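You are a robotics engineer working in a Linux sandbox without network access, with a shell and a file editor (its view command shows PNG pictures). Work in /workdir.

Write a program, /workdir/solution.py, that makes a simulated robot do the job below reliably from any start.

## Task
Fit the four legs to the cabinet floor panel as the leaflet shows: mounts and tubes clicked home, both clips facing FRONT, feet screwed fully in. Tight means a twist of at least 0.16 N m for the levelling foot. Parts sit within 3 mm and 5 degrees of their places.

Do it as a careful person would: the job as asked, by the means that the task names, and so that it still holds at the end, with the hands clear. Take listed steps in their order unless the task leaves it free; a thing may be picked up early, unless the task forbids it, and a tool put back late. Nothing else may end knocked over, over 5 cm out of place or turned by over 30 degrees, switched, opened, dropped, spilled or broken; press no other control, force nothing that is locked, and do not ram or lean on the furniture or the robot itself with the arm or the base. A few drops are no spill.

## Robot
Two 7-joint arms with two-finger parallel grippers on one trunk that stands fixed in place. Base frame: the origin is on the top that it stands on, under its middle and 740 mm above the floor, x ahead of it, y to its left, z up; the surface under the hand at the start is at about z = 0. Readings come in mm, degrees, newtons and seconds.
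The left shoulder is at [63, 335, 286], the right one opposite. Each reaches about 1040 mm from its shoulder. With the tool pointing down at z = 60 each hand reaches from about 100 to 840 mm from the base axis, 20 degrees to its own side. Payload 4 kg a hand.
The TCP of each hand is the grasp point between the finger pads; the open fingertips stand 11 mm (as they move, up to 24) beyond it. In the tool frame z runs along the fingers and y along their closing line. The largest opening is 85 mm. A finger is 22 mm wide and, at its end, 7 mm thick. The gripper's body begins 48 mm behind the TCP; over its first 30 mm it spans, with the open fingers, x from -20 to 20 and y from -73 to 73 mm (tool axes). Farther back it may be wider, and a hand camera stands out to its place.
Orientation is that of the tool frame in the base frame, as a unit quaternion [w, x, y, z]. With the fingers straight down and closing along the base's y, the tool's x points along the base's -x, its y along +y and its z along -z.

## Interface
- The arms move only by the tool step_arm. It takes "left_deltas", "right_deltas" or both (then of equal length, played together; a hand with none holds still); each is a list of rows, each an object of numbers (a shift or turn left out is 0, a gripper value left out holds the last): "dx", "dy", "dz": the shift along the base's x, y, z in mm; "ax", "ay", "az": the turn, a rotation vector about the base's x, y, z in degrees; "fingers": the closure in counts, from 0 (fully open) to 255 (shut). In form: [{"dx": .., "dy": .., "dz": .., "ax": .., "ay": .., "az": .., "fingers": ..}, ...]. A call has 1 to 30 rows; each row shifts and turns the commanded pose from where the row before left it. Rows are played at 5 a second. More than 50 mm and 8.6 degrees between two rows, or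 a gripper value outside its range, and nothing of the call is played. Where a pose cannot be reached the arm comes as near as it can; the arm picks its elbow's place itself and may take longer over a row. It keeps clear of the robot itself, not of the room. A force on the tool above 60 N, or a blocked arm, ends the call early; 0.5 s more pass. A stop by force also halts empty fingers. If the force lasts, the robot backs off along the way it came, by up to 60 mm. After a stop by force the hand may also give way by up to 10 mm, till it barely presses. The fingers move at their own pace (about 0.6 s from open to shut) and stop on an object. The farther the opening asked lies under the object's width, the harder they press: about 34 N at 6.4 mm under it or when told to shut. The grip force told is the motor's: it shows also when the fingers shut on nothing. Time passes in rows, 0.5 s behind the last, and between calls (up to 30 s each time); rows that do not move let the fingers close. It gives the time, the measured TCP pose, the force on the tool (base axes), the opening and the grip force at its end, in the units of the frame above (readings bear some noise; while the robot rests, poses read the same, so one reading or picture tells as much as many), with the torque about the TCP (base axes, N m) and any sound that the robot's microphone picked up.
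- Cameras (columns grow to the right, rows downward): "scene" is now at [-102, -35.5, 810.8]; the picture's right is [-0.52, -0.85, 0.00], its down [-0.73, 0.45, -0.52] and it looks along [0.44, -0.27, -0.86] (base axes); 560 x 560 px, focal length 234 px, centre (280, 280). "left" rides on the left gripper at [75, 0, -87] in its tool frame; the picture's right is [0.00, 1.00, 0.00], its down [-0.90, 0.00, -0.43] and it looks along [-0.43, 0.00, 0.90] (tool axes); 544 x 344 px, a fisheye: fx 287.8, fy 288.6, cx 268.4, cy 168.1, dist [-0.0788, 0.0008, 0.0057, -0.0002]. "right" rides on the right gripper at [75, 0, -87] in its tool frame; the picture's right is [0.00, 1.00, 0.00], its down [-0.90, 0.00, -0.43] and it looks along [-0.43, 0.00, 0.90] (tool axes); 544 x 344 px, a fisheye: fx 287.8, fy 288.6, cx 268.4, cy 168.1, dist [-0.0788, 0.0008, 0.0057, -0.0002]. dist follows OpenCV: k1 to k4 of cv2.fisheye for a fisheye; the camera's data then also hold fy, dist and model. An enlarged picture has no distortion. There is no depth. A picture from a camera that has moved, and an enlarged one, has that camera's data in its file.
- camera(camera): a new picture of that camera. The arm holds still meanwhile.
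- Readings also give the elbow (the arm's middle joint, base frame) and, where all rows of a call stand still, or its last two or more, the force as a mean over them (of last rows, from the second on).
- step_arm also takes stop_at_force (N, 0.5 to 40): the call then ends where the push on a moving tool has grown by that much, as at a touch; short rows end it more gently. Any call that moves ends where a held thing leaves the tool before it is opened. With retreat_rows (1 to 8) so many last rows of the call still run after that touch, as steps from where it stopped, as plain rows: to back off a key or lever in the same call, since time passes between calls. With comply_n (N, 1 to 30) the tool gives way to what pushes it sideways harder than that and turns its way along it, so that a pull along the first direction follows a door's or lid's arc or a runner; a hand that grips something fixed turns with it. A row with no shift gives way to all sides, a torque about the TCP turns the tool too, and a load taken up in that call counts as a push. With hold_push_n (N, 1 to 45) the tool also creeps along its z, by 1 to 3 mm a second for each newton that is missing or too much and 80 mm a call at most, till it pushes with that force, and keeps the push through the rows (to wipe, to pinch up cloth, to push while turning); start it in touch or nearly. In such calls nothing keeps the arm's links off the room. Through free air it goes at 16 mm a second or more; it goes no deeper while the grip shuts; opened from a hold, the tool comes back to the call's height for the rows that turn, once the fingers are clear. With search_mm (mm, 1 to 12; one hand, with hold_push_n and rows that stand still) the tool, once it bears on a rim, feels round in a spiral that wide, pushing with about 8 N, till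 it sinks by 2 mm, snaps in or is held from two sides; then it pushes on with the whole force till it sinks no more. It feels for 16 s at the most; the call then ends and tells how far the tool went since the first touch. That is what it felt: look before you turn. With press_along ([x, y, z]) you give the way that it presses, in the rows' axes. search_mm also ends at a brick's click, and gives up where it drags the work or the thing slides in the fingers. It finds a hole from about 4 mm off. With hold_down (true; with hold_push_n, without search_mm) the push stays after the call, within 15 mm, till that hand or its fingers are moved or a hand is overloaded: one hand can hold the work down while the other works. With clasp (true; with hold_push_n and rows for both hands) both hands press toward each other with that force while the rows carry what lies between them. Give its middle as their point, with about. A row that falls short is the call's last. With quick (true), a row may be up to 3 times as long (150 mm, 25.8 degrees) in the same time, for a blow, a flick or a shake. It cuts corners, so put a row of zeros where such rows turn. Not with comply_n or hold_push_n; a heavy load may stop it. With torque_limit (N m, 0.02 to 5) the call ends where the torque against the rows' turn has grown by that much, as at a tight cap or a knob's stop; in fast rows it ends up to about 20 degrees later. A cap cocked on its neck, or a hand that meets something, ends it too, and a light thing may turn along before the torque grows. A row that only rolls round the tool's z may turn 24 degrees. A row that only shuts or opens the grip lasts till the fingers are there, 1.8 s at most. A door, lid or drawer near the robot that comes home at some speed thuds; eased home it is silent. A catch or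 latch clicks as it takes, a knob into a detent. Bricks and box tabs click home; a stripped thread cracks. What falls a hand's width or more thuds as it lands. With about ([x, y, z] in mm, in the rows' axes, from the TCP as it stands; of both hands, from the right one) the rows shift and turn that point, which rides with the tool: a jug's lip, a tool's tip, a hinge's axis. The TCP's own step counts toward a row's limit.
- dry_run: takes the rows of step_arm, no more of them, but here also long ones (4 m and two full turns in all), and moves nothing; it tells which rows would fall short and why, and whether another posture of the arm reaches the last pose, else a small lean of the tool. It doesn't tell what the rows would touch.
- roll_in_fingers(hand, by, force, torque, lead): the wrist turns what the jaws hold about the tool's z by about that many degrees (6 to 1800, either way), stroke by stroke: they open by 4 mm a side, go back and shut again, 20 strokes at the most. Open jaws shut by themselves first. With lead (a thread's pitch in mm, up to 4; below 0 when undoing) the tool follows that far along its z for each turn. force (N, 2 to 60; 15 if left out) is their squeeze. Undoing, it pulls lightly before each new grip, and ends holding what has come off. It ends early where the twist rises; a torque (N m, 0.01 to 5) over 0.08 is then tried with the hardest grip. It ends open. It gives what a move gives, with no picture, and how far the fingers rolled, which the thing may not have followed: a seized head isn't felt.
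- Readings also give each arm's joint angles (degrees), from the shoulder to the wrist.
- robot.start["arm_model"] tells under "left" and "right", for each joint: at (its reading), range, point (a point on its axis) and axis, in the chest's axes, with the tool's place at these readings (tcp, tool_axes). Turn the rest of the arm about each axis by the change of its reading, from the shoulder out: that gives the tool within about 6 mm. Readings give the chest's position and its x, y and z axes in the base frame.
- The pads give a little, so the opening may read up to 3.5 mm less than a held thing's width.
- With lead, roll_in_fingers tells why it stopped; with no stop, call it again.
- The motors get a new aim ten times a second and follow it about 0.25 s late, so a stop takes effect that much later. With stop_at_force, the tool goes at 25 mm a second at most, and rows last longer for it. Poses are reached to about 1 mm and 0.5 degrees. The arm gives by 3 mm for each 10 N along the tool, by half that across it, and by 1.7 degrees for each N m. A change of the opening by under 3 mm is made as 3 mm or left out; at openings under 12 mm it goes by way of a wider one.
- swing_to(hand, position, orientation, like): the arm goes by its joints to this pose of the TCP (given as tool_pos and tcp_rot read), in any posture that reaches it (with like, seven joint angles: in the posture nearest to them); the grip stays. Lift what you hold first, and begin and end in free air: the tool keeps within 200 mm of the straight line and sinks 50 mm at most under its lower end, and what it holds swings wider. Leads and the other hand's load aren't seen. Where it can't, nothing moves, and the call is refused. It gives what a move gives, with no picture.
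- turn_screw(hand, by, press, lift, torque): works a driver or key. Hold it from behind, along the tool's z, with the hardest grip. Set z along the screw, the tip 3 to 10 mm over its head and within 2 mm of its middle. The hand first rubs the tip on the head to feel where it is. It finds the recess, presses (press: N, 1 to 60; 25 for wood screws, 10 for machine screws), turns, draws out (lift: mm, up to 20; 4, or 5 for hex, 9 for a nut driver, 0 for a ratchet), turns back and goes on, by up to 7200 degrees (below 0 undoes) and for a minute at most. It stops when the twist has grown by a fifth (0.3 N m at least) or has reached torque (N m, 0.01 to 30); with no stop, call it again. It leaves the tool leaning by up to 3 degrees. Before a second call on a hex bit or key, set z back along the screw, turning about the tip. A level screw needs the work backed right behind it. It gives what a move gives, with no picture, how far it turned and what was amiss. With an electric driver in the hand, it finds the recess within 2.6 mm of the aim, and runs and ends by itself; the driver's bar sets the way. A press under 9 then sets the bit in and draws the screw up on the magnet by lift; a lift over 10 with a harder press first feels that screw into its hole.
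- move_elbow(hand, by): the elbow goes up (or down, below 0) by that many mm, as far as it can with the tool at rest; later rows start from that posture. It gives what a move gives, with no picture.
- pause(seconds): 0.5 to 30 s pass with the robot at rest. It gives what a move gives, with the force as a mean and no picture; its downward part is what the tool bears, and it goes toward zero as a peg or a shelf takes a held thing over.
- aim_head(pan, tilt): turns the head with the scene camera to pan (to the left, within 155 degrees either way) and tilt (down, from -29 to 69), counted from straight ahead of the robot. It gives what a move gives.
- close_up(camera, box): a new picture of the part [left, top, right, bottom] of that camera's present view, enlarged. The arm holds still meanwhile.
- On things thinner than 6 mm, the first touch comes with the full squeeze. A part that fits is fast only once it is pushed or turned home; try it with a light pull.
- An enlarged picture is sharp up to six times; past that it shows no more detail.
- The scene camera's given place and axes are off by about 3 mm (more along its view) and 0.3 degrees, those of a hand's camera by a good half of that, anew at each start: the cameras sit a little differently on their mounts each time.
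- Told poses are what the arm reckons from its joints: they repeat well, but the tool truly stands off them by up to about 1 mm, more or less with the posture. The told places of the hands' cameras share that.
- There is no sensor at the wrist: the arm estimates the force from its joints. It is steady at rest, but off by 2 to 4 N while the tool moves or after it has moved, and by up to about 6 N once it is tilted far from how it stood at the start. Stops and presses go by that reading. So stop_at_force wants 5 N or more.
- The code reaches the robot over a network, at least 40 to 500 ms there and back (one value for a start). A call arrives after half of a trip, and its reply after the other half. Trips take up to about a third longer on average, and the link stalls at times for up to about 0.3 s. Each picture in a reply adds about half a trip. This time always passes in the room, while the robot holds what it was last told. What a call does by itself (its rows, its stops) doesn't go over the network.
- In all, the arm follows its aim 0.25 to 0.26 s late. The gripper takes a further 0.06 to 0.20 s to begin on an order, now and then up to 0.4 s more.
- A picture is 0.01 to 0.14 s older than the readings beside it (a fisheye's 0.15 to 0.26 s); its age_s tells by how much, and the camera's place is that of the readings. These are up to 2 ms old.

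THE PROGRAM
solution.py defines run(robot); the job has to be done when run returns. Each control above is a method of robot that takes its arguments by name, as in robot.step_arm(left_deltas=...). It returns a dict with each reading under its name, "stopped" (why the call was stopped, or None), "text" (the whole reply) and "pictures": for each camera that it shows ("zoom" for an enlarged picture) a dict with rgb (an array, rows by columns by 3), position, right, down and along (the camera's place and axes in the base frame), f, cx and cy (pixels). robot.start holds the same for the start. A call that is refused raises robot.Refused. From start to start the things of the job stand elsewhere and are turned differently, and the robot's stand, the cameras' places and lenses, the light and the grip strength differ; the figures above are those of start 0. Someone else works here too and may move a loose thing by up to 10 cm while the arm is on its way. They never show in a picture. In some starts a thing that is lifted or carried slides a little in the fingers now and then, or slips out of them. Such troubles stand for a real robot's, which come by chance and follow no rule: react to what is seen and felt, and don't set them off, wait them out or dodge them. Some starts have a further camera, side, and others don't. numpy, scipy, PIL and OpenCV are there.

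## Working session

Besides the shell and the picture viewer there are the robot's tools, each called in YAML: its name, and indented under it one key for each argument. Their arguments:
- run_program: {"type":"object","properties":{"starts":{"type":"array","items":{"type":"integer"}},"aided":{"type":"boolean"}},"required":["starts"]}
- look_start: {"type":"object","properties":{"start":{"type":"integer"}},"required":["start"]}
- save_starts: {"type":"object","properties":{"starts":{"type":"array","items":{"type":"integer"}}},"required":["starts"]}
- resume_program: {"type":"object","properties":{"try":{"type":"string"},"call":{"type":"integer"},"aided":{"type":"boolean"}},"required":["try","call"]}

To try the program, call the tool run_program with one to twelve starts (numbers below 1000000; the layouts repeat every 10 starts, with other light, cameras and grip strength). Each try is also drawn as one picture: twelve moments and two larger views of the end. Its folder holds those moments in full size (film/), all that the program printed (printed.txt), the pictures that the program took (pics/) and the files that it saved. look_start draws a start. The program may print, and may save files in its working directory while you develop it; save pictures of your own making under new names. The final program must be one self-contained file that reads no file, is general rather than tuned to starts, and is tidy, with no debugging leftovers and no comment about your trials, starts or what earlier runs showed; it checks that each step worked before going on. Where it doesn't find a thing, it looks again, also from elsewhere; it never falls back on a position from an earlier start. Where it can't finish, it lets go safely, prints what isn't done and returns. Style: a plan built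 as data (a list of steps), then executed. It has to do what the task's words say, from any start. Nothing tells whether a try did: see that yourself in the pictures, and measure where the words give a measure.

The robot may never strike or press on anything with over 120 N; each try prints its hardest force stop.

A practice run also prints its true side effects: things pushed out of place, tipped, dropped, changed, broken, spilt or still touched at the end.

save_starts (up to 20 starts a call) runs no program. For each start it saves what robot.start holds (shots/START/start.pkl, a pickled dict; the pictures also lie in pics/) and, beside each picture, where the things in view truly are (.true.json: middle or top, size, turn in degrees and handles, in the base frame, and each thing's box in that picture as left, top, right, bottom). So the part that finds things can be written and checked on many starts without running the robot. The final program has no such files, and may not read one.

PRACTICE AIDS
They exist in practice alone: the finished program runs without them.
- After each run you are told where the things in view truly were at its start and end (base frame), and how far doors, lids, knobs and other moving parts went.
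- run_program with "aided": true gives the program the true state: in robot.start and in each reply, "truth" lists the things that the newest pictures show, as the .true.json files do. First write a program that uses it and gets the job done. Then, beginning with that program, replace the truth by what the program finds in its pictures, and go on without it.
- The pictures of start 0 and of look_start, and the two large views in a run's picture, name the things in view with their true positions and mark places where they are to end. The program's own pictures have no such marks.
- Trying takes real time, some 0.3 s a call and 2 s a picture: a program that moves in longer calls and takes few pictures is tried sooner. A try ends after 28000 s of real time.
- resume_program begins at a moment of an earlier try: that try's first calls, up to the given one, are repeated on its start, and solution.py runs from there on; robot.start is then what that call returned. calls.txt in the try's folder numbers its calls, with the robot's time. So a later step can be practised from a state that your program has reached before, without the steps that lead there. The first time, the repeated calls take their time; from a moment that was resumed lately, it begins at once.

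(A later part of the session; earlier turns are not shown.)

```bash
cd /workdir/dev; cat src/d_arm.py; cat src/e_world.py
```

```text
# ---------------------------------------------------------------- moving

DOWN = [0, 0, -1]


class Trouble(Exception):
    """A step did not work out; it may be tried anew."""


def block(pose, half_x, half_y, top, rounding=0.0, bottom=0.0):
    """An upright obstacle: a box, or with rounding alone a cylinder."""
    return [pose[0, 3], pose[1, 3], np.radians(yaw_of(pose)), half_x, half_y, rounding, top, bottom]


def hand_balls(width):
    """Balls (x, y, z, radius) in the tool's frame that fill the hand."""
    balls = [(75, 0, -94, 23), (0, 0, -110, 42), (0, 0, -155, 44), (0, 0, -205, 48), (0, 0, -255, 48),
             (0, 0, -305, 50)]
    for side in (-1, 1):
        y = width / 2
        balls += [(x, side * (y + 3.5), tip_reach(width) - 4, 4) for x in (-7, 7)]
        balls += [(0, side * (y + 6), -2, 10), (0, side * (y + 14), -24, 15), (0, side * (y / 2 + 34), -56, 18),
                  (0, side * 22, -72, 22), (52, side * 22, -172, 27)]
    return np.array(balls, float)


def clearance(poses, balls, obstacles):
    """Least gap between the balls and the obstacles or the table, for each tool pose."""
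    centres = apply(poses, balls[:, :3])[..., None, :]
    x, y, yaw, half_x, half_y, rounding, top, bottom = np.array(obstacles).T
    dx, dy = centres[..., 0] - x, centres[..., 1] - y
    along = np.maximum(abs(dx * np.cos(yaw) + dy * np.sin(yaw)) - half_x, 0)
    across = np.maximum(abs(dy * np.cos(yaw) - dx * np.sin(yaw)) - half_y, 0)
    gaps = np.hypot(np.maximum(np.hypot(along, across) - rounding, 0), centres[..., 2] - np.clip(centres[..., 2], bottom, top))
    return np.min(np.minimum(gaps.min(-1), centres[..., 0, 2]) - balls[:, 3], -1)


def passing(poses, balls, things):
    """Least gap between the balls and some shapes while the tool sinks to each pose."""
    centres = apply(poses, balls[:, :3])[..., None, :] + np.outer(np.arange(0, 61, 10), UP)
    gaps = [shape.gap(apply(inverse(pose), centres.reshape(-1, 3))).reshape(centres.shape[:-1]) for shape, pose in things]
    return np.min(np.array(gaps) - balls[:, 3:], (0, -1, -2))


def rod(start, end, radius):
    """A shape and its pose that wrap the line between two points."""
    shape, (x, y, z) = Shape(), np.subtract(end, start)
    shape.solid(arc(radius, pieces=12), 0, np.linalg.norm([x, y, z]) + radius)
    return shape, frame(start, *np.degrees([np.arctan2(y, x), np.arctan2(np.hypot(x, y), z)]))


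class Link:
    """The robot, its newest readings, and how many more latches it has heard snap shut than pop open."""

    def __init__(self, robot):
        self.robot, self.readings, self.latches = robot, dict(robot.start), 0

    def call(self, control, **arguments):
        try:
            reply = getattr(self.robot, control)(**arguments)
        except self.robot.Refused as refusal:
            raise Trouble(f"{control} was refused: {refusal}")
        self.readings.update(reply)
        for line in reply["text"].splitlines():
            if line.startswith("heard"):
                self.latches += line.count("snap") - line.count("pop")
        return reply

    def close_up(self, camera, lens, pose, points, least):
        """An enlarged picture that holds the points, as far as the camera sees them."""
        size = np.array(lens["rgb"].shape[1::-1])
        pixels = np.clip(project(lens, pose, points), 0, size)
        side = int(np.clip(np.ptp(pixels, axis=0).max() * 1.1, least, size.min()))
        left, top = np.clip((pixels.min(0) + pixels.max(0) - side) / 2, 0, size - side).astype(int).tolist()
        return self.call("close_up", camera=camera, box=[left, top, left + side, top + side])["pictures"]["zoom"]


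class Arm:
    def __init__(self, link, name):
        self.link, self.name = link, name
        model = link.readings["arm_model"][name]
        joints = np.array(model["point"] + [model["tcp"]])
        self.shoulder = np.r_[joints[0, :2], joints[1, 2]] + link.readings["chest position"]
        self.upper, self.fore, self.hand = np.linalg.norm(np.diff(joints[1::2], axis=0), axis=1)
        self.neighbour = block(frame(self.shoulder * [1, -1, 1]), 0, 0, 800, 85, 210)  # the other, parked arm
        self.lens = link.readings["pictures"][name]
        self.mounting = inverse(self.pose) @ camera_pose(self.lens)
        self.calibrated, self.parked = False, False
        self.load = None  # shape and pose, in the tool's frame, of what the fingers hold

    def reading(self, what):
        return self.link.readings[f"{self.name}_{what}"]

    @property
    def pose(self):
        w, x, y, z = self.reading("tcp_rot")
        pose = frame(self.reading("tool_pos"))
        pose[:3, :3] = Rotation.from_quat([x, y, z, w]).as_matrix()
        return pose

    @property
    def width(self):
        return float(np.clip(self.reading("width"), 0, 85))

    def wrist(self, poses):
        """The wrist's place, from the shoulder, for each tool pose."""
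        return poses[..., :3, 3] - self.hand * poses[..., :3, 2] - self.shoulder

    def polar(self, poses):
        """The wrist's bearing and distance from the shoulder, the TCP's height and the hand's turns."""
        wrist = self.wrist(poses)
        bearing = np.degrees(np.arctan2(wrist[..., 1], wrist[..., 0]))
        yaw, tilt, roll = np.moveaxis(angles(poses @ FINGERS_DOWN), -1, 0)
        return np.stack([bearing, np.hypot(wrist[..., 0], wrist[..., 1]), poses[..., 2, 3],
                         wrap(yaw - bearing), tilt, roll], -1)

    def from_polar(self, values):
        bearing, radius, height, twist, tilt, roll = np.moveaxis(np.asarray(values, float), -1, 0)
        poses = tool((0, 0, 0), bearing + twist, tilt, roll)
        out = np.stack([np.cos(np.radians(bearing)), np.sin(np.radians(bearing))], -1)
        poses[..., :2, 3] = self.shoulder[:2] + radius[..., None] * out + self.hand * poses[..., :2, 2]
        poses[..., 2, 3] = height
        return poses

    def strain(self, poses):
        """How near the arm is to its limits at each pose: 0 at ease, 1 at the bound."""
        wrist = self.wrist(poses)
        upper = unit(self.elbow(wrist))
        forearm = unit(wrist - self.upper * upper)
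        span = np.linalg.norm(wrist, axis=-1)
        bend = np.degrees(np.arccos(np.clip((span ** 2 - self.upper ** 2 - self.fore ** 2)
                                            / (2 * self.upper * self.fore), -1, 1)))
        hinge, level = np.cross(forearm, poses[..., :3, 2]), unit(np.cross(UP, wrist))
        forward = np.sum(hinge * level, -1)
        hinge = unit(hinge * np.sign(forward)[..., None] + 0.3 * level)
        flex, turn = between(forearm, poses[..., :3, 2]), between(hinge, -poses[..., :3, 1])
        bearing, radius, _, twist, _, roll = np.moveaxis(self.polar(poses), -1, 0)
        inward = -bearing * np.sign(self.shoulder[1])
        return np.max([np.clip(0.5 - 1.5 * forward, 0, 0.9), (bend - 125) / 17, (50 - bend) / 30, (flex - 90) / 20,
                       (turn - 100) / 55, (abs(twist) - 90) / 55, (inward - 70) / 18, (-inward - 120) / 35,
                       (220 - radius) / 60, (lean_of(poses @ FINGERS_DOWN) - 45) / 30, (abs(roll) - 8) / 17], 0)

    def elbow(self, wrist):
        """The elbow's highest place, from the shoulder, for a wrist given from the shoulder."""
        span, way = np.linalg.norm(wrist, axis=-1, keepdims=True), unit(wrist)
        along = (span ** 2 + self.upper ** 2 - self.fore ** 2) / (2 * span)
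        return along * way + np.sqrt(np.maximum(self.upper ** 2 - along ** 2, 0)) * unit(UP - way * way[..., 2:])

    def limbs(self):
        """The shapes and poses of the upper arm, the forearm and the hand."""
        joints = [self.shoulder, self.reading("elbow"), self.shoulder + self.wrist(self.pose), self.pose[:3, 3]]
        return [rod(start, end, 62) for start, end in zip(joints, joints[1:])]

    def balls(self):
        balls = hand_balls(self.width)
        if self.load:
            corners = apply(self.load[1], self.load[0].corners[::3])
            balls = np.vstack([balls, np.c_[corners, np.zeros(len(corners))]])
        return balls

    def play(self, steps, fingers=None, **options):
        """Plays rows of shifts and turns; returns why they were stopped, if they were."""
        rows = [dict(zip(("dx", "dy", "dz", "ax", "ay", "az"), map(float, step))) for step in steps]
        if fingers is not None:
            rows[0]["fingers"] = int(np.clip((85 - fingers) * 2.97, 0, 255)) if fingers else 255
        self.parked = False
        for first in range(0, len(rows), 30):
            reply = self.link.call("step_arm", **{f"{self.name}_deltas": rows[first:first + 30]}, **options)
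            if reply["stopped"] or "out of reach" in reply["text"]:
                return reply["stopped"] or "out of reach"
        return None

    def follow(self, path, mm=40.0, degrees=8.0, rest=1, **options):
        """Runs along a path of poses with an easy start and end."""
        steps = difference(path[:-1], path[1:])
        times = np.maximum(np.linalg.norm(steps[:, :3], axis=1) / mm, np.linalg.norm(steps[:, 3:], axis=1) / degrees)
        times = np.r_[0, np.cumsum(times + 1e-9)]
        pace = np.ones(int(np.ceil(times[-1] + (mm > 10))))
        pace[[0, -1]] = 0.5 if mm > 10 else 1.0
        marks = np.cumsum(pace) / pace.sum() * times[-1]
        poses = [path[0]]
        for mark in np.interp(marks, times, np.arange(len(path))):
            index = min(int(mark), len(steps) - 1)
            pose = nudge(np.r_[0, 0, 0, (mark - index) * steps[index, 3:]]) @ path[index]
            pose[:3, 3] = path[index, :3, 3] + (mark - index) * steps[index, :3]
            poses.append(pose)
        poses = np.array(poses)
        return self.play(np.vstack([difference(poses[:-1], poses[1:]), np.zeros((rest, 6))]), **options)

    def move(self, goal, **options):
        return self.follow(np.array([self.pose, goal]), **options)

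    def off(self, goal):
        """How far the tool is from a pose, in mm or degrees; its height counts half."""
        step = difference(self.pose, goal)
        return max(np.linalg.norm(step[:3] * [1, 1, 0.5]), np.linalg.norm(step[3:]))

    def settle(self, goal, within=0.6):
        """Corrects the pose by a part of what is missing, as the joints stick and then jump."""
        for _ in range(3):
            if self.off(goal) > within:
                step = 0.7 * difference(self.pose, goal)
                count = int(max(np.linalg.norm(step[:3]) / 10, np.linalg.norm(step[3:]) / 4)) + 1
                self.play([step / count] * count)

    def grip(self, opening):
        """Opens the fingers to a width, or shuts them (0)."""
        self.play([np.zeros(6)], fingers=opening)

    def push(self, force, rows=5, **options):
        """Bears down with a force for a while."""
        self.play(np.zeros((rows, 6)), hold_push_n=force, press_along=DOWN, **options)

    def press(self, force, latches):
        """Pushes down, harder and harder, till so many latches are shut."""
        for share in (0.4, 0.7, 0.85, 1.0):
            if self.link.latches < latches:
                self.push(share * force)
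        self.push(8, 3)

    def twist(self):
        """The torque on the tool about the vertical, as a mean."""
        return self.link.call("pause", seconds=1.0)[f"{self.name}_torque"][2]

    def route(self, goal, obstacles):
        """A path that rises as far as needed, swings about the shoulder and sinks to the goal.

        Where no path keeps all margins, the best one will do if it is hardly tighter than its ends.
        """
        start, balls, share, ways = self.pose, self.balls(), np.linspace(0, 1, 25), []
        ends, hump = self.polar(np.array([start, goal])), np.sin(np.pi * share)
        allowed = max(1.05, self.strain(np.array([start, goal])).max() + 0.05)
        shapes = product(np.arange(ends[:, 2].min(), 420, 15), (0, 50, 120, -70, -140, -210), (0, 1))
        for floor, bulge, upright in sorted(shapes, key=lambda way: way[0] + abs(way[1]) / 2 + 100 * way[2]):
            values = ends[0] + np.outer(share, ends[1] - ends[0])
            values[:, 1] += bulge * hump
            values[:, 2] = np.maximum(values[:, 2], floor)
            values[:, 4:] *= 1 - upright * hump[:, None]
            swing = self.from_polar(values)
            faults = np.max([100 * (self.strain(swing) - allowed), 12 - clearance(swing, balls, obstacles),
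                             -clearance(swing, balls, [self.neighbour])], 0).clip(0)
            ways.append((faults.sum(), faults, swing))
            if not faults.any():
                break
        _, faults, swing = min(ways, key=FIRST)
        if faults.max() > max(faults[0], faults[-1]) + 8:
            raise Trouble(f"no free way for the {self.name} hand")
        return np.concatenate([[start], swing, [goal]])

    def lift_elbow(self):
        sag = self.shoulder[2] + self.elbow(self.wrist(self.pose))[2] - self.reading("elbow")[2]
        if sag > 15 and self.wound > 30:
            self.link.call("move_elbow", hand=self.name, by=float(sag))

    @property
    def wound(self):
        """How far the upper arm has turned away from its plain posture."""
        joints = self.reading("joint angles")
        return max(abs(joints[2]), -3 * joints[1])

    def unwind(self):
        """Turns the shoulder and the upper arm back to their plain posture; the tool stays."""
        bearing = self.polar(self.pose)[0] * self.link.readings["arm_model"][self.name]["axis"][0][2]
        joints = self.reading("joint angles")
        self.link.call("swing_to", hand=self.name, position=list(self.reading("tool_pos")),
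                       orientation=list(self.reading("tcp_rot")),
                       like=[float(bearing), 5.0, 0.0, joints[3], 0.0, abs(joints[5]), 0.0])

    def blockers(self, pose, load=True):
        found = [(finger_shape(self.width), pose)]
        return found + ([(self.load[0], pose @ self.load[1])] if self.load and load else [])

    def look(self, points=None, load=True):
        """A view from the hand's camera: the whole, or a close-up of the points."""
        if points is None:
            picture = self.link.call("camera", camera=self.name)["pictures"][self.name]
            return View(picture, self.pose @ self.mounting, [(finger_shape(self.width, 3.5), self.pose)])
        picture = self.link.close_up(self.name, self.lens, self.pose @ self.mounting, points, 90)
        return View(picture, self.pose @ self.mounting, self.blockers(self.pose, load))



# ---------------------------------------------------------------- what is where

LYING = 28.0  # about the height of a lying part's middle
LEVEL = [3, 3, 0.01, 0.01, 0.01, 8]  # spread of a fit that may only shift and turn on the table


class Part:
    """`strayed`: it fell, was moved or was set aside, and may be in the way."""

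    def __init__(self, kind, pose, strayed=False):
        self.kind, self.pose, self.strayed, self.tries = kind, pose, strayed, 0

    @property
    def middle(self):
        return apply(self.pose, self.kind.shape.middle)

    def obstacle(self, margin=0.0):
        corners = apply(self.pose, self.kind.shape.corners)
        if lean_of(self.pose) < 10:
            half_x, half_y, rounding, bottom = self.kind.footprint
            return block(self.pose, half_x, half_y, corners[:, 2].max(), rounding + margin, self.pose[2, 3] + bottom)
        radius = np.linalg.norm((corners - self.middle)[:, :2], axis=1).max()
        return block(frame(self.middle), 0, 0, corners[:, 2].max(), radius + margin)


class Site:
    """The place of one leg, the parts that sit there and how far its foot has been turned."""

    def __init__(self, pose, front):
        self.pose, self.kinds, self.turned, self.tight = pose, [], 0.0, False
        self.needs = (MOUNT, TUBE, CLIP, FOOT) if front else (MOUNT, TUBE, FOOT)

    def home(self, kind):
        sunk = np.clip(self.turned / THREAD_TURN, 0, 1) * THREAD_LENGTH if kind is FOOT else 0.0
        return self.pose @ frame((kind.seat - sunk) * UP, kind.yaw)

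    def parts(self):
        return [Part(kind, self.home(kind)) for kind in self.kinds]

    def target(self):
        """The shape that the next part goes into or over, and its pose."""
        for kind in (TUBE, MOUNT):
            if kind in self.kinds:
                return kind.standing, self.home(kind)
        return HOLE_PAIR, self.pose


class World:
    """The panel, the leaflet and the parts, as far as they have been seen."""

    def __init__(self, shoulders):
        self.panel, self.leaflet, self.sites, self.loose, self.holders = None, None, {}, [], []
        self.clutter, self.outskirts = np.zeros((0, 3)), []
        self.robot = [block(frame(shoulder), 0, 0, 340, 50) for shoulder in shoulders]
        self.robot += [block(frame(), 0, 0, 900, 40), block(frame(), 80, 50, 45)]
        self.columns = [rod(shoulder * [1, 1, 0], shoulder, 50) for shoulder in shoulders]

    def set_panel(self, pose):
        self.panel = pose
        self.sites = {name: Site(pose @ frame((x, y, 0)), x < 0) for name, (x, y) in SITES.items()}

    def parts(self, but=None):
        """All known parts but one loose part or those of one site."""
        seated = [part for site in self.sites.values() if site is not but for part in site.parts()]
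        return seated + [part for part in self.loose if part is not but]

    def lying(self, kind):
        return [part for part in self.loose if part.kind is kind]

    @property
    def latches(self):
        """How many of the seated parts should be latched."""
        return sum(kind.push > 0 for site in self.sites.values() for kind in site.kinds)

    def missing(self, kind):
        return kind.count - sum(part.kind is kind for part in self.parts())

    def things(self, place, within):
        """The shapes and poses of the arms' columns, of the leaflet and of the parts near a place."""
        found = [(part.kind.shape, part.pose) for part in self.parts() if apart(part.pose, frame(place)) < within]
        return found + self.columns + ([] if self.leaflet is None else [(LEAFLET, self.leaflet)])

    def fixtures(self):
        """The robot, the holders and the panel with its fences; and room for a leaflet that wasn't found."""
        middle = self.panel @ frame((-5, 0, 0))
        found = [block(middle, 135, 150, PANEL_TOP), block(middle, 154, 118, 12), block(middle, 98, 168, 12)]
        if self.leaflet is None:
            found.append(block(self.panel @ frame((285, 0, 0)), 105, 260, 270))
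        return found + self.robot + self.holders

    def obstacles(self, but=None):
        steps = [block(self.leaflet @ frame((96 + k * 14, 0, 0)), 100 - k * 14, 214, 53 * (k + 1) + 3)
                 for k in range(0 if self.leaflet is None else 5)]
        return self.fixtures() + steps + [part.obstacle() for part in self.parts(but)]

    def hazards(self):
        """What a travelling hand passes over: obstacles, parts that may have been moved, and clutter."""
        if self.panel is None:
            return self.robot + [block(frame(), 2000, 2000, 270)]
        unseen = 105 if self.missing(TUBE) > 0 else 45
        return self.obstacles() + [part.obstacle(100) for part in self.loose] + [block(frame(), 2000, 2000, unseen)]

    def explained(self, find, eye):
        """Whether a find stands where a known part does, or is only a known part's picture."""
        crown = find.middle + 0.9 * (find.kind.top - find.kind.shape.middle[2]) * find.pose[2, 2] * UP
        for part in self.parts():
            back = inverse(part.pose)
            if np.linalg.norm((find.middle - part.middle)[:2]) < 32 or (
                    find.kind is not CLIP and part.kind.shape.hides(apply(back, eye), apply(back, [crown]), True)[0]):
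                return True
        return False

    def take_in(self, view):
        """Adds the parts that a view shows as they are laid out."""
        if self.leaflet is not None:
            view.blockers.append((LEAFLET, self.leaflet))
        for kind in KINDS:
            for pose in scan(view, kind) if self.missing(kind) > 0 else ():
                if not self.explained(Part(kind, pose), view.eye):
                    pose, score, _ = fit([view], kind.far_shape, pose, LEVEL)
                    if score > kind.floors[1]:
                        self.loose.append(Part(kind, pose))

    def note_surroundings(self, views):
        """Notes what else lies on the bench, and takes all that is well off the job's things to be tall."""
        for view in views:
            view.blockers += self.things(view.eye, 2000)
            ground = Ground(view, MOUNT, np.r_[self.panel[:2, 3], LYING], 700)
            self.clutter = np.vstack([self.clutter, ground.points[::2, ::2][ground.signs[::2, ::2] > 0]])
        places = np.array([part.middle for part in self.loose] + [self.panel[:3, 3]])
        (_, right, _), (far, left, _) = places.min(0) - 1200, places.max(0) + 1200
        self.outskirts = [block(frame((x, y, 0)), 1000, 1000, top)
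                          for x, y, top in ((0, left, 270), (0, right, 270), (far, 0, 400), (-1070, 0, 400))]

    def remoteness(self, place, near):
        """How far a find is from where a part was lost; more if something has lain there from the first."""
        if clearance(frame(place), np.zeros((1, 4)), self.robot + self.outskirts) <= 0:
            return np.inf
        return np.linalg.norm(place - near) + 170 * (np.sum(np.linalg.norm(self.clutter - place, axis=1) < 20) > 8)

    def infer_holders(self):
        """Mounts sit in a board; tubes stand in a row along a block, their spigots square to it."""
        self.holders = [block(part.pose, 57, 36, 19) for part in self.lying(MOUNT)]
        tubes = self.lying(TUBE)
        gaps = np.array([(a.pose[:2, 3] - b.pose[:2, 3]) @ [1, 1j] for a in tubes for b in tubes if a is not b])
        gaps = gaps[abs(wrap(abs(gaps), 80)) < 8]
        for part in tubes if len(gaps) else ():
            part.pose = frame(part.pose[:3, 3], np.angle(np.sum(gaps ** 2), deg=True) / 2)
            away = np.sign(part.pose[:3, 1] @ (part.pose - self.panel)[:3, 3])
            self.holders.append(block(part.pose @ frame((0, 39 * away, 0)), 40, 64, 30))
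```

```bash
cd /workdir/dev; cat src/a_geom.py src/b_models.py
```

```text
"""Fits four legs to the cabinet floor panel: mounts, tubes, two clips, feet.

Lengths are mm and angles degrees; poses are 4 x 4 matrices in the base frame.
"""
from contextlib import suppress
from functools import lru_cache
from itertools import chain, product
from operator import itemgetter

import cv2
import numpy as np
from scipy.optimize import least_squares, linear_sum_assignment
from scipy.spatial.transform import Rotation

# ---------------------------------------------------------------- geometry

UP = np.array([0.0, 0.0, 1.0])
FINGERS_DOWN = np.diag([1.0, -1.0, -1.0, 1.0])
FIRST, SECOND = itemgetter(0), itemgetter(1)


def frame(place=(0, 0, 0), yaw=0.0, pitch=0.0, roll=0.0):
    """Pose (or stack of poses) from a place and turns about z, y and x."""
    place = np.asarray(place, float)
    x, y, z, a, b, c = np.broadcast_arrays(place[..., 0], place[..., 1], place[..., 2],
                                           np.radians(yaw), np.radians(pitch), np.radians(roll))
    ca, sa, cb, sb, cc, sc = np.cos(a), np.sin(a), np.cos(b), np.sin(b), np.cos(c), np.sin(c)
    zero = np.zeros_like(x)
    rows = [[ca * cb, ca * sb * sc - sa * cc, ca * sb * cc + sa * sc, x],
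            [sa * cb, sa * sb * sc + ca * cc, sa * sb * cc - ca * sc, y],
            [-sb, cb * sc, cb * cc, z],
            [zero, zero, zero, zero + 1]]
    return np.moveaxis(np.array(rows), (0, 1), (-2, -1))


def tool(place, yaw, tilt=0.0, roll=0.0):
    """Tool pose whose camera side heads to yaw and whose wrist leans that way by tilt."""
    return frame(place, yaw, tilt, roll) @ FINGERS_DOWN


def angles(pose):
    """Yaw, pitch and roll of a pose."""
    return np.degrees(np.stack([np.arctan2(pose[..., 1, 0], pose[..., 0, 0]),
                                np.arcsin(np.clip(-pose[..., 2, 0], -1, 1)),
                                np.arctan2(pose[..., 2, 1], pose[..., 2, 2])], -1))


def yaw_of(pose):
    return angles(pose)[..., 0]


def lean_of(pose):
    """Angle between a pose's z and the vertical."""
    return between(pose[..., :3, 2], UP)


def wrap(angle, period=360.0):
    return (angle + period / 2) % period - period / 2


def inverse(pose):
    return np.linalg.inv(pose)


def apply(pose, points):
    """Points of a pose's own frame in the frame that the pose is given in."""
    points = np.asarray(points, float)
    moved = points @ np.swapaxes(pose[..., :3, :3], -1, -2)
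    return moved + (pose[..., None, :3, 3] if points.ndim > 1 else pose[..., :3, 3])


def shifted(pose, by):
    return frame(by) @ pose


def raised(pose, height):
    return shifted(pose, (0, 0, height))


def nudge(step):
    """Pose from a shift and a rotation vector."""
    pose = frame(step[:3])
    pose[:3, :3] = Rotation.from_rotvec(step[3:], degrees=True).as_matrix()
    return pose


def difference(start, end):
    """Shift and rotation vector, along the base axes, that lead from one pose to another."""
    turn = Rotation.from_matrix(end[..., :3, :3] @ np.swapaxes(start[..., :3, :3], -1, -2))
    return np.concatenate([end[..., :3, 3] - start[..., :3, 3], turn.as_rotvec(degrees=True)], -1)


def apart(a, b):
    """Level distance between two poses."""
    return np.linalg.norm(a[..., :2, 3] - b[..., :2, 3], axis=-1)


def unit(vectors):
    return vectors / np.maximum(np.linalg.norm(vectors, axis=-1, keepdims=True), 1e-9)


def between(a, b):
    """Angle between two unit vectors."""
    return np.degrees(np.arccos(np.clip(np.sum(a * b, -1), -1, 1)))


def arc(radius, centre=(0, 0), start=0.0, end=360.0, pieces=None):
    pieces = pieces or max(3, int(abs(end - start) / 360 * max(16, 3.2 * radius)))
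    turn = np.radians(np.linspace(start, end, pieces + 1))
    return np.c_[np.cos(turn), np.sin(turn)] * radius + centre


def rectangle(x0, x1, y0, y1, corner=0.0):
    """Closed anticlockwise outline."""
    corners = [(x1 - corner, y1 - corner), (x0 + corner, y1 - corner),
               (x0 + corner, y0 + corner), (x1 - corner, y0 + corner)]
    if corner:
        corners = np.vstack([arc(corner, c, 90 * k, 90 * k + 90, 5) for k, c in enumerate(corners)])
    return np.vstack([corners, corners[:1]])


# ---------------------------------------------------------------- shapes of the things

GREY, WARM, BLUE = range(3)  # picture channels: brightness, wood against grey, white against wood

# The panel's frame lies on its top, amid the holes, with FRONT toward -x.
PANEL_TOP = 19.0
SITES = {"back left": (80, 95), "back right": (80, -95), "front left": (-80, 95), "front right": (-80, -95)}
HOLES = np.array([(x, y + side) for x, y in SITES.values() for side in (-32, 32)], float)
LETTERING = np.array([(x, y, 0) for x in range(-128, -111) for y in range(-42, 43)], float)


class Shape:
    """A thing as the camera knows it: convex solids, which hide, and edges, which show.

    An edge counts where it lies on the outline of the whole; a mark counts wherever its face is
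    seen. `sign` tells whether the outer side is the brighter one (0: either).
    """

    def __init__(self, middle=0.0, least=40, channel=WARM, sign=1, spacing=2.0):
        self.middle, self.least = middle * UP, least
        self.channel, self.sign, self.spacing = channel, sign, spacing
        self.solids, self.hulls, self.cones, self.table = [], [], [], np.zeros((0, 16))

    @property
    def corners(self):
        return np.vstack(self.hulls)

    def line(self, start, end, face, side, mark=False, channel=None, sign=None, weight=1.0):
        start, along = np.asarray(start, float), np.subtract(end, start)
        count = max(1, round(np.linalg.norm(along) / self.spacing))
        rest = np.r_[unit(along), face, side, mark, self.channel if channel is None else channel,
                     self.sign if sign is None else sign, weight]
        points = start + np.outer((np.arange(count) + 0.5) / count, along)
        self.table = np.vstack([self.table, np.c_[points, np.tile(rest, (count, 1))]])

    def rim(self, outline, z, up=1, **kind):
        """Edges round a level face; the outer side lies to the right of the outline's run."""
        for a, b in zip(outline[:-1], outline[1:]):
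            side = unit(np.array([b[1] - a[1], a[0] - b[0], 0.0]))
            self.line(np.r_[a, z], np.r_[b, z], up * UP, side, **kind)

    def solid(self, outline, z0, z1, inset=0.3):
        run = np.diff(outline, axis=0)
        sides = unit(np.c_[run[:, 1], -run[:, 0], np.zeros(len(run))])
        planes = np.c_[sides, np.sum(sides[:, :2] * outline[:-1], 1)]
        planes = np.vstack([planes, [0, 0, 1, z1], [0, 0, -1, -z0]])
        self.solids.append(planes - [0, 0, 0, inset])
        self.hulls.append(np.vstack([np.c_[outline, np.full(len(outline), z)] for z in (z0, z1)]))
        return sides

    def prism(self, outline, z0, z1, weight=1.0):
        sides = self.solid(outline, z0, z1)
        self.rim(outline, z0, -1, weight=weight)
        self.rim(outline, z1, weight=weight)
        if len(sides) == 4:
            for corner, before, after in zip(outline, np.roll(sides, 1, 0), sides):
                self.line(np.r_[corner, z0], np.r_[corner, z1], before, after, weight=weight)

    def cylinder(self, radius, z0, z1, centre=(0, 0), weight=1.0, top=True):
        self.solid(arc(radius, centre, pieces=20), z0, z1, 0.2)
        self.cones.append((centre, radius, z0, z1, weight))
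        self.rim(arc(radius, centre), z0, -1, weight=weight)
        if top:
            self.rim(arc(radius, centre), z1, weight=weight)

    def hides(self, eye, points, beyond=False):
        """Which lines of sight run through a solid, ahead of their points or (beyond) anywhere."""
        hidden = np.zeros(len(points), bool)
        for planes in self.solids:
            rate = (points - eye) @ planes[:, :3].T
            reach = (planes[:, 3] - planes[:, :3] @ eye) / np.where(abs(rate) < 1e-9, 1e-9, rate)
            enter = np.where(rate < -1e-9, reach, 0).max(1)
            leave = np.where(rate > -1e-9, reach, np.where(beyond, 9.0, 1.0)[..., None]).min(1)
            hidden |= enter < leave
        return hidden

    def gap(self, points):
        """How far each point lies outside the solids, at least."""
        return np.min([np.max(points @ planes[:, :3].T - planes[:, 3], -1) for planes in self.solids], 0)

    def edges(self, eye):
        """Edge points seen from the eye: rows of point, tangent, outward, channel, sign, weight."""
        table = self.table
        sight = unit(eye - table[:, :3])
        face, side = np.sum(sight * table[:, 6:9], 1), np.sum(sight * table[:, 9:12], 1)
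        mark = table[:, 12] > 0
        outward = table[:, 9:12] + table[:, 6:9] * ~mark[:, None]
        rows = np.c_[table[:, :6], outward, table[:, 13:], mark][np.where(mark, face > 0.15, face * side < 0)]
        for centre, radius, z0, z1, weight in self.cones:
            off = eye[:2] - centre
            if np.hypot(*off) > 1.3 * radius:
                heights = np.arange(z0 + self.spacing / 2, z1, self.spacing)
                for way in (-1, 1):
                    turn = np.arctan2(off[1], off[0]) + way * np.arccos(radius / np.hypot(*off))
                    out = np.array([np.cos(turn), np.sin(turn), 0])
                    points = np.r_[centre, 0] + radius * out + np.outer(heights, UP)
                    rest = np.r_[UP, out, self.channel, self.sign, weight, 0]
                    rows = np.vstack([rows, np.c_[points, np.tile(rest, (len(points), 1))]])
        return rows[~self.hides(eye, rows[:, :3], rows[:, 12] == 0), :12]


def mount_shape():
    """Origin under the middle of the plate, x along the plate."""
    shape = Shape(12, 100)
    shape.prism(rectangle(-41.8, 41.8, -23.8, 23.8, 9), 0, 4.3)
    shape.cylinder(20.9, 4, 28.5, top=False)
    shape.rim(arc(20.5), 28.5, mark=True, channel=GREY, sign=0, weight=0.5)
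    shape.rim(rectangle(-12.55, 12.55, -12.55, 12.55), 28.5, mark=True, channel=GREY, sign=1)
    for x in (-32, 32):
        shape.cylinder(4.8, -11, 0, (x, 0), top=False)
        shape.rim(arc(4.1, (x, 0)), 5.7, mark=True, channel=GREY, sign=-1)
    return shape


def tube_shape(spigot=True, body=1.0):
    """Origin under the spigot, x square to one of its sides; `body` weighs the outline."""
    shape = Shape(60, 80)
    shape.cylinder(16.9, 19.5, 88.8, weight=body)
    shape.rim(arc(11.3), 88.7, mark=True, channel=GREY, sign=1)
    shape.rim(arc(12.3), 89.8, mark=True, channel=GREY, sign=0)
    shape.rim(arc(16), 89.8, mark=True, channel=GREY, sign=0)
    if spigot:
        outline = rectangle(-11.9, 11.9, -11.9, 11.9, 1.5)
        shape.solid(outline, 0.5, 20)
        for start, end in zip(outline[5:-1:6], outline[6::6]):
            shape.line(np.r_[start, 0.5], np.r_[end, 0.5], -UP, np.r_[unit(start + end), 0], weight=4.0)
        for corner in rectangle(-10.4, 10.4, -10.4, 10.4)[:4]:
            shape.cones.append((corner, 1.5, 0.5, 20, 2.0))
    return shape


def clip_shape(near=True):
    """Origin under the middle of the ring, the plate toward -x; from afar it is just white."""
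    shape = Shape(16, 70, BLUE, 0 if near else -1)
    for start in range(30, 330, 30):
        first, last = max(start - 2, 30), min(start + 32, 330)
        piece = np.vstack([arc(21, (0, 0), first, last, 2), arc(17.4, (0, 0), last, first, 1)])
        shape.solid(np.vstack([piece, piece[:1]]), 1.8, 17.4)
    shape.solid(rectangle(-24.5, -19, -8, 8), 1.8, 17.4)
    shape.prism(rectangle(-27.7, -24.6, -20.8, 20.8), 0.2, 27.7)
    ring = np.vstack([arc(21, (0, 0), 203, 330), arc(17.2, (0, 0), 330, 30), arc(21, (0, 0), 30, 157)])
    shape.rim(ring, 17.4, mark=True)
    shape.rim(ring, 1.8, -1, mark=not near)
    for way in (-1, 1) if near else ():
        out = np.array([np.cos(np.radians(30)), way * np.sin(np.radians(30)), 0])
        for radius, side in ((21, out), (17.2, -out)):
            shape.line(radius * out + 1.8 * UP, radius * out + 17.4 * UP, way * np.cross(out, UP), side)
        for x, face in ((-24, 1), (-28.2, -1)):
            dot = np.c_[np.full(11, x), arc(1.9, (13.8 * way, 20.4), pieces=10)]
            for start, end in zip(dot[:-1], dot[1:]):
                shape.line(start, end, (face, 0, 0), unit(start + end - 2 * dot[:-1].mean(0)), True, GREY, 1, 3.0)
    return shape


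def foot_shape(stem=1.0):
    """Origin under the stem; `stem` weighs its outline."""
    shape = Shape(38, 60)
    for radius, z0, z1 in ((8.75, 0, 4), (10.8, 3.8, 22), (15.8, 22, 32)):
        shape.cylinder(radius, z0, z1, weight=stem, top=False)
    shape.cylinder(25.3, 32.5, 43, weight=0.3)
    shape.rim(arc(18), 45, mark=True, channel=GREY, sign=-1, weight=2.0)
    return shape


def holes_shape(centres):
    shape = Shape(0, 10 * len(centres), GREY)
    for centre in centres:
        shape.rim(arc(5.2, centre), 0, mark=True)
    return shape


def leaflet_shape():
    """The leaflet's face; origin in the middle of its lower edge, x toward its back."""
    shape = Shape(0, 80, BLUE, -1, 8.0)
    corners = np.array([[0, -210, 0], [140, -210, 265], [140, 210, 265], [0, 210, 0.0]])
    face = unit(np.array([-265.0, 0, 140]))
    for start, end in zip(corners, np.roll(corners, -1, 0)):
        shape.line(start, end, face, unit(np.cross(end - start, face)), mark=True)
    shape.solid(rectangle(0, 193, -210, 210), 0, 265)
    shape.solids[0] = np.vstack([shape.solids[0], np.r_[face, -0.3]])
    return shape


def finger_shape(width, margin=0.5):
    """The gripper at an opening, in the tool's frame."""
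    shape = Shape()
    for y0, y1, x, z0, z1 in ((0, 8, 11.5, -18, tip_reach(width) + 0.5), (5, 16, 9, -12, 14),
                              (3, 32, 19, -60, -10), (-width, 0, 30, -100, -48)):
        shape.solid(rectangle(-x, x, width / 2 + y0, width / 2 + y1), z0, z1, -margin)
        shape.solid(rectangle(-x, x, -width / 2 - y1, -width / 2 - y0), z0, z1, -margin)
    return shape


def tip_reach(width):
    """How far the fingertips stand beyond the TCP."""
    return np.sqrt(57.15 ** 2 - (width / 2 - 5.2) ** 2) - 32.3


class Grip:
    """A way to pinch a part, given in the part's frame.

    centre: the middle of the pinch; depth: how far under it the fingertips may reach;
    width, opening: the fingers on the part and round it; jaws: the ways that the hand may face.
    """

    def __init__(self, centre, depth, width, opening, jaws=range(0, 360, 15)):
        self.centre, self.depth, self.width, self.opening = np.array(centre, float), depth, width, opening
        self.jaws = np.array(jaws)

    def narrow(self):
        """The same with little room between fingers and part, for tight places."""
        return Grip(self.centre, self.depth, self.width, self.width + 10, self.jaws)

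    def grasp(self, jaw, tilt):
        """The tool's pose in the part's frame."""
        lean = np.radians(np.minimum(np.abs(tilt), 40))
        overlap = np.clip((self.depth - 11 * np.sin(lean)) / np.cos(lean), 6.5, np.where(np.abs(tilt) > 40, 8, 20))
        return tool(self.centre, jaw, tilt) @ frame(np.multiply.outer(overlap - tip_reach(self.width), UP))

    def choices(self, tilts):
        """All jaws with each of the tilts: the jaws, the tilts and the grasps."""
        jaws, tilts = (values.ravel() for values in np.meshgrid(self.jaws, tilts))
        return jaws, tilts, self.grasp(jaws, tilts)


class Kind:
    """A sort of part.

    stands: heights at which it is laid out; step: the turn between the yaws that a search tries;
    lies: pitch and roll of each way that it can rest; floors: least scores of a scan and of a fit;
    footprint: half sizes, rounding and underside; turns: those about z that leave it as it was;
    grips: the first fits it, all may turn it over; seat: its origin over the panel's top;
    entry: how far it slides in; push: the force that clicks it home; yaw: its turn on the panel.
    """

    def __init__(self, name, count, shape, **traits):
        self.name, self.count, self.shape, self.far_shape, self.standing = name, count, shape, shape, shape
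        self.top, self.push, self.yaw, self.step, self.paleness = shape.corners[:, 2].max(), 0, 0.0, 360, 0.21
        self.__dict__.update(traits)
        self.grip = self.grips[0]

    def laid(self, turns):
        """The turns as poses that touch the level z = 0, with the part's middle over the origin."""
        places = -apply(turns, self.shape.middle)
        places[:, 2] = -apply(turns, self.shape.corners)[..., 2].min(1)
        return frame(places) @ turns

    def tumbles(self, step=10):
        """For each way in which it can lie on a level face, its poses at all yaws."""
        return [self.laid(frame(yaw=np.arange(0, 360, step), pitch=pitch, roll=roll)) for pitch, roll in self.lies]

    def turnings(self):
        """Poses in all ways, some 20 degrees apart, as it may lean on something."""
        tips = np.degrees(np.arccos(np.linspace(-0.99, 0.99, 100)))
        spins = frame(yaw=np.arange(0, 360 / len(self.turns), 22.5))
        return self.laid((frame(yaw=137.5 * np.arange(100), pitch=tips)[:, None] @ spins).reshape(-1, 4, 4))

    def unlike(self, pose, other):
        """The least turn that makes the part at one pose look as at another."""
        return np.linalg.norm(difference(pose @ frame(yaw=np.array(self.turns)), other)[:, 3:], axis=1).min()

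    def blindness(self, jaw, tilt):
        """How badly the hand's camera sees the part's turn, or how ill the part sits, in a grasp."""
        jaw = np.radians(jaw)
        if self is TUBE:
            return np.maximum(-tilt, 0) / 2 + abs(np.cos(2 * jaw))
        return {MOUNT: abs(np.cos(jaw)), CLIP: 8 * abs(np.sin(jaw)), FOOT: np.maximum(tilt - 38, 0) / 2}[self]


MOUNT = Kind("mount", 4, mount_shape(), stands=(19,), step=7.5, floors=(0.68, 0.72),
             lies=((0, 0), (0, 30), (0, 97), (131, 0), (180, 0)), footprint=(33, 15, 9, -11), turns=(0, 180),
             grips=[Grip((0, 0, 19), 12, 41.5, 62), Grip((0, 0, 2), 0, 47.6, 68, (0, 180))],
             seat=0, entry=11, push=42, yaw=90.0)
TUBE = Kind("tube", 4, tube_shape(), far_shape=tube_shape(False), standing=tube_shape(False, 0.3),
            stands=(10,), floors=(0.66, 0.42), lies=((0, 0), (90, 0), (180, 0)), footprint=(0, 0, 17, 0),
            turns=(0, 90, 180, 270), grips=[Grip((0, 0, 68), 16.5, 34, 56), Grip((0, 0, 42), 0, 34, 56)],
            seat=9, entry=20, push=30)
CLIP = Kind("clip", 2, clip_shape(), far_shape=clip_shape(False), stands=(0,), step=12, floors=(0.58, 0.55),
            lies=((0, 0), (-90, 0), (90, 0), (166, 0), (0, 90), (0, -90), (0, 35), (0, -35)),
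            footprint=(12, 6, 16, 0), turns=(0,), seat=29, entry=70, yaw=0.7, paleness=0.12,
            grips=[Grip((0, 0, 15), 9, 42, 54, (0, 15, -15, 180, 165, -165)),
                   Grip((-4.7, 0, 10), 0, 46, 62, (90, 270))])
FOOT = Kind("foot", 4, foot_shape(), far_shape=foot_shape(0.25), standing=foot_shape(0.25),
            stands=(0, 8), floors=(0.78, 0.8), lies=((0, 0), (65, 0), (80, 0), (180, 0)), footprint=(0, 0, 26, 30),
            turns=range(0, 360, 15), grips=[Grip((0, 0, 38), 7.5, 51.5, 68), Grip((0, 0, 9), 0, 21, 45)],
            seat=89, entry=10)
SIDE_GRIP = Grip((0, 0, 59), 0, 34, 56)  # on a tube, between clip and foot
KINDS = (MOUNT, FOOT, CLIP, TUBE)
HOLE_PAIR, LEAFLET = holes_shape([(0, -32), (0, 32)]), leaflet_shape()
THREAD_PITCH, THREAD_LENGTH = 4.0, 12.0
THREAD_TURN = THREAD_LENGTH / THREAD_PITCH * 360
```

```bash
cd /workdir; cat dev/src/x_log.py dev/src/x_drop.py 2>/dev/null || cat dev/x_log.py dev/x_drop.py; cat dev/sq.sh; cat dev/build.sh; sed -n 345,362p dev/src/f_job.py; ls runs | tail -20
```

```text
import time as _t, traceback as _tb, pickle as _pk
np.set_printoptions(suppress=True,precision=1,linewidth=220)
_F=open('log.txt','a'); _J=[None]
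def _show(T): return np.r_[T[:3,3],angles(T)]
def _log(*a):
    _F.write('%6.1f '%_J[0].link.readings['clock']+' '.join(str(x) for x in a)+'\n'); _F.flush()
def _truth(p,r=70):
    return ' '.join('%s(%d,%d,%d)%d/%d'%(t['name'][-4:],*t['centre'],t['yaw'],t['tilt']) for t in _J[0].link.readings.get('truth',[]) if 'centre' in t and np.hypot(t['centre'][0]-p[0],t['centre'][1]-p[1])<r and t['name'][-4:] in('ount','tube','clip','foot'))
_init=Job.__init__
def _i(self,robot): _init(self,robot); _J[0]=self; self.link.n=0; self.link.sounds=[]
Job.__init__=_i
_call=Link.call
def _c(self,control,**kw):
    r=_call(self,control,**kw); self.n+=1
    a=_J[0].arm; o={k[:9]:(round(v,2) if isinstance(v,float) else v) for k,v in kw.items() if not k.endswith('deltas') and k not in('press_along','position','orientation','like')}
    heard=[l for l in r['text'].splitlines() if l.startswith('heard')]
    self.sounds+=[h[7:] for h in heard]
    if control not in('close_up','camera'):
        rows=kw.get(a.name+'_deltas',[])
        _log('  #%d'%self.n,control[:4],a.name[0],len(rows),o or '',_show(a.pose@FINGERS_DOWN),'F',np.array(a.reading('ft_force')),'T',[round(x,2) for x in a.reading('torque')],'w',a.reading('width'),int(a.reading('finger_force')),'J',*[int(x) for x in a.reading('joint angles')],(r['stopped'] or '')[:70],'OOR' if 'out of reach' in r['text'] else '',*heard,_truth(a.pose[:3,3],45))
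    return r
Link.call=_c
_LF=[]
_fit=refit
def refit(views,shape,*a,**k):
    r=_fit(views,shape,*a,**k); _LF.append((views[0],shape,r)); return r
def _pack(v): return dict(pose=v.pose,picture={a:b for a,b in v.picture.items() if a!='rgb'},jpg=cv2.imencode('.png',v.picture['rgb'])[1],blockers=[(([k.name for k in KINDS if k.shape is s]+['finger'])[0],p) for s,p in v.blockers if s is not LEAFLET and len(s.solids)>1],leaflet=_J[0].world.leaflet)
_locate=locate
def locate(views,kind,place,floor):
    t=_t.time(); r=_locate(views,kind,place,floor); j=_J[0]
    _pk.dump(dict(views=[_pack(v) for v in views],kind=kind.name,place=place,floor=floor,fit=r,truth=j.link.readings.get('truth')),open('l%03d.pkl'%j.link.n,'wb'))
    _log('locate',kind.name,place,'->',Part(kind,r[0]).middle,'lean %.0f score %.2f %.0fs'%(lean_of(r[0]),r[1],_t.time()-t),_truth(place,50)); return r
_ginit=Ground.__init__; _blobs=Ground.blobs
def _gi(self,view,kind,centre,half): _ginit(self,view,kind,centre,half); self.args=view,kind,centre,half
def _b(self):
    r=_blobs(self); j=_J[0]; view,kind,centre,half=self.args
    _pk.dump(dict(views=[_pack(view)],kind=kind.name,place=centre,half=half,leaflet=j.world.leaflet,truth=j.link.readings.get('truth')),open('f%03d_%d.pkl'%(j.link.n,_t.time()*10%1000),'wb'))
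    _log('blobs',kind.name,*['%d,%d/%.0f'%(*p[:2],j.world.remoteness(p,centre)) for p in sorted(r,key=lambda p:j.world.remoteness(p,centre))[:5]]); return r
Ground.__init__=_gi; Ground.blobs=_b
def _keep(tag):
    if not _LF: return ''
    v,s,(p,sc,n)=max(_LF,key=lambda x:x[2][1]); k=_J[0].link.n
    im=(255*(v.picture['rgb']/255.)**0.7).astype(np.uint8)[:,:,::-1].copy()
    rows,px,_=v.edges(s,p)
    for r,q in zip(rows,px): cv2.circle(im,(int(q[0]*16),int(q[1]*16)),18,[(0,255,0),(0,0,255),(255,128,0)][int(r[9])],-1,cv2.LINE_AA,4)
    cv2.imwrite('o%03d_%s.jpg'%(k,tag),im)
    _pk.dump(dict(pose=v.pose,picture={a:b for a,b in v.picture.items() if a!='rgb'},jpg=cv2.imencode('.png',v.picture['rgb'])[1],tool=_J[0].arm.pose,width=_J[0].arm.width,fit=p,truth=_J[0].link.readings.get('truth'),score=sc,kind=[k.name+w for k in KINDS for w,x in(('',k.shape),('_standing',k.standing)) if x is s][:1],load=_J[0].arm.load and _J[0].arm.load[1]),open('v%03d_%s.pkl'%(k,tag),'wb'))
    return 'score %.2f n %d'%(sc,n)
def _wrap(cls,name,after=None,keep=False):
    f=getattr(cls,name)
    def g(self,*a,**k):
        _LF.clear(); job=_J[0]
        if not after: _log(name.upper(),*[getattr(x,'name',x if isinstance(x,str) else '') for x in a])
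        try: r=f(self,*a,**k)
        except Trouble as e:
            _log(name,'TROUBLE',e,_keep(name) if keep else ''); raise
        if after: _log(name,after(job,r,*a),_keep(name) if keep else '')
        return r
    setattr(cls,name,g); return f,g
_wrap(Job,'sight',lambda j,r,s,g,*a:'None' if r is None else '%s d %s'%(_show(r),difference(g,r)),True)
_wrap(Job,'sight_load',lambda j,r,*a:'%s contact %s'%(j.held.kind.name,np.r_[apply(FINGERS_DOWN@j.arm.load[1],j.held.kind.grip.centre),angles(inverse(FINGERS_DOWN@j.arm.load[1]))]),True)
_wrap(Job,'calibrate',lambda j,r,*a:j.arm.mounting[:3,3])
_wrap(Job,'choose',lambda j,r,*a:'%s %s grasp %s cost %.1f'%(r[1][1].name,_show(r[0].pose),angles(r[1][2]@FINGERS_DOWN),r[1][0]))
_wrap(Job,'stroke',lambda j,r,s,*a:'%s turned %.0f %s'%(r,s.turned,a))
_wrap(World,'take_in',lambda j,r,*a:' '.join('%s%d'%(k.name[0],k.count-j.world.missing(k)) for k in KINDS))
_wrap(Job,'face_clip',lambda j,r,s:'yaw %.1f'%wrap(yaw_of(_LF[-1][2][0])-yaw_of(s.pose)),True)
for _n in('look_round','turn_over','set_aside','lay_down'): _wrap(Job,_n)
def _step(title,f):
    def g(job,*a):
        _log('=====',title,'call',job.link.n); f(job,*a)
        if f is Job.survey: _log(' '.join('%s(%d,%d,%d)'%(p.kind.name[0],*p.pose[:3,3]) for p in job.world.loose))
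    return g
PLAN=[(t,_step(t,f),a) for t,f,a in PLAN]
_run=run
_said=[]
_print=print
def print(*a):
    t=' '.join(map(str,a))
    if t.startswith('Not done'): t=t[:50]
    if t not in _said: _said.append(t); _print(t)
def run(robot):
    t0=_t.time()
    try: _run(robot)
    except Exception: print(_tb.format_exc()[-700:])
    j=_J[0]; print('sim %.0f real %.0f calls %d'%(j.link.readings['clock'],_t.time()-t0,j.link.n),''.join(s[0] for s in j.link.sounds))

import random as _rnd
_SEED=3
_D=dict(plan=None,count={},armed=None)
_play=Arm.play
_take=Job.take
def _t2(self,part,arm,grip,grasp):
    if _D['plan'] is None:
        r=_D['rnd']=_rnd.Random(int(abs(self.link.robot.start['pictures']['scene']['rgb'][:50].astype(int).sum()))+_SEED)
        _D['plan']={k.name:r.randrange(k.count) for k in KINDS}
    n=part.kind.name; _D['armed']=None
    seated=sum(part.kind in s.kinds for s in self.world.sites.values())
    if _D['plan'].get(n)==seated:
        del _D['plan'][n]; _D['armed']='lift' if _D['rnd'].random()<0.3 else 'way'
    return _take(self,part,arm,grip,grasp)
Job.take=_t2
def _p2(self,steps,fingers=None,**o):
    j=_J[0]; steps=np.array(steps)
    if j.held and _D['armed'] and fingers is None and not o and len(steps)>3 and (_D['armed']=='lift' or np.linalg.norm(steps[:,:2].sum(0))>30):
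        k=_D['rnd'].randrange(3,len(steps)+1); w=self.width
        rows=[dict(zip(("dx","dy","dz","ax","ay","az"),map(float,s))) for s in steps[:k]]
        rows[max(k-3,0) if _D['armed']=='way' else k-1]['fingers']=int((85-w-7)*2.97)
        for f in range(0,len(rows),30): self.link.call('step_arm',**{self.name+'_deltas':rows[f:f+30]})
        _log('INJECT',j.held.kind.name,_D['armed'],self.pose[:3,3]); _print('>',j.held.kind.name,_D['armed'],self.pose[:3,3].round()); _D['armed']=None
        _play(self,[np.zeros(6)]*2); _play(self,[np.zeros(6)],fingers=0)
        return 'slipped'
    return _play(self,steps,fingers,**o)
Arm.play=_p2
#PLAN=[s for s in PLAN if not s[0].startswith('screw')]
_goal=Job.goal
def _g2(self,site,turn):
    if self.held.kind is CLIP and sum(CLIP in s.kinds for s in self.world.sites.values())==_SEED%2:
        if 'err' not in _D: _D['err']=_D['rnd'].choice([-25,-8,5,18]); _print('> clip err',_D['err'])
        turn+=_D['err']
    return _goal(self,site,turn)
Job.goal=_g2
#!/bin/bash
sed "s/ \+/ /g; s/\[ /[/g; s/'//g; s/ step//; s/, press_along: \[0, 0, -1\]//; s/stopped in row \([0-9]*\)[^:]*: the force on the tool changed.*pose now l[a-z]*/STOP\1/; s/stopped in row \([0-9]*\)[^:]*: the torque grew[^(]*  */TSTOP\1 /; s/stop_at_force/saf/; s/sight_load/L/; s/ contact//; s/score/s/; s/^.*016_start//; s/log.txt.//" | cut -c1-${1:-170}
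#!/bin/bash
# build.sh [extra.py ...]: concatenates the sources and extras into solution.py
cd /workdir/dev
cat src/[a-y]_*.py "$@" > /workdir/solution.py
python3 -m py_compile /workdir/solution.py && wc -l /workdir/solution.py
        if self.inspect(kind, place):
            self.world.loose[-1].tries = tries
        else:
            self.look_round(kind, place)

    def lay_down(self, pose):
        """Sets the held part down at a pose and sees how it has come to lie."""
        arm, kind = self.arm, self.held.kind
        goal = pose @ inverse(arm.load[1])
        self.travel(raised(goal, 40))
        arm.move(raised(goal, 8), mm=8, stop_at_force=8)
        arm.move(raised(goal, -4), mm=1.5, stop_at_force=6)
        self.let_go(ABOVE)
        self.find_again(kind, Part(kind, pose).middle)

    def set_aside(self, site):
        """Lays the held part on the panel, so that it can be gripped anew."""
        places, prospects, _ = self.regrasps(self.held.kind, site)
042_start14
042_start15
042_start17
042_start19
042_start22
043_start12
043_start13
043_start14
043_start15
043_start16
043_start17
043_start18
043_start19
044_start20
044_start21
044_start23
044_start24
044_start25
044_start27
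044_start29
```

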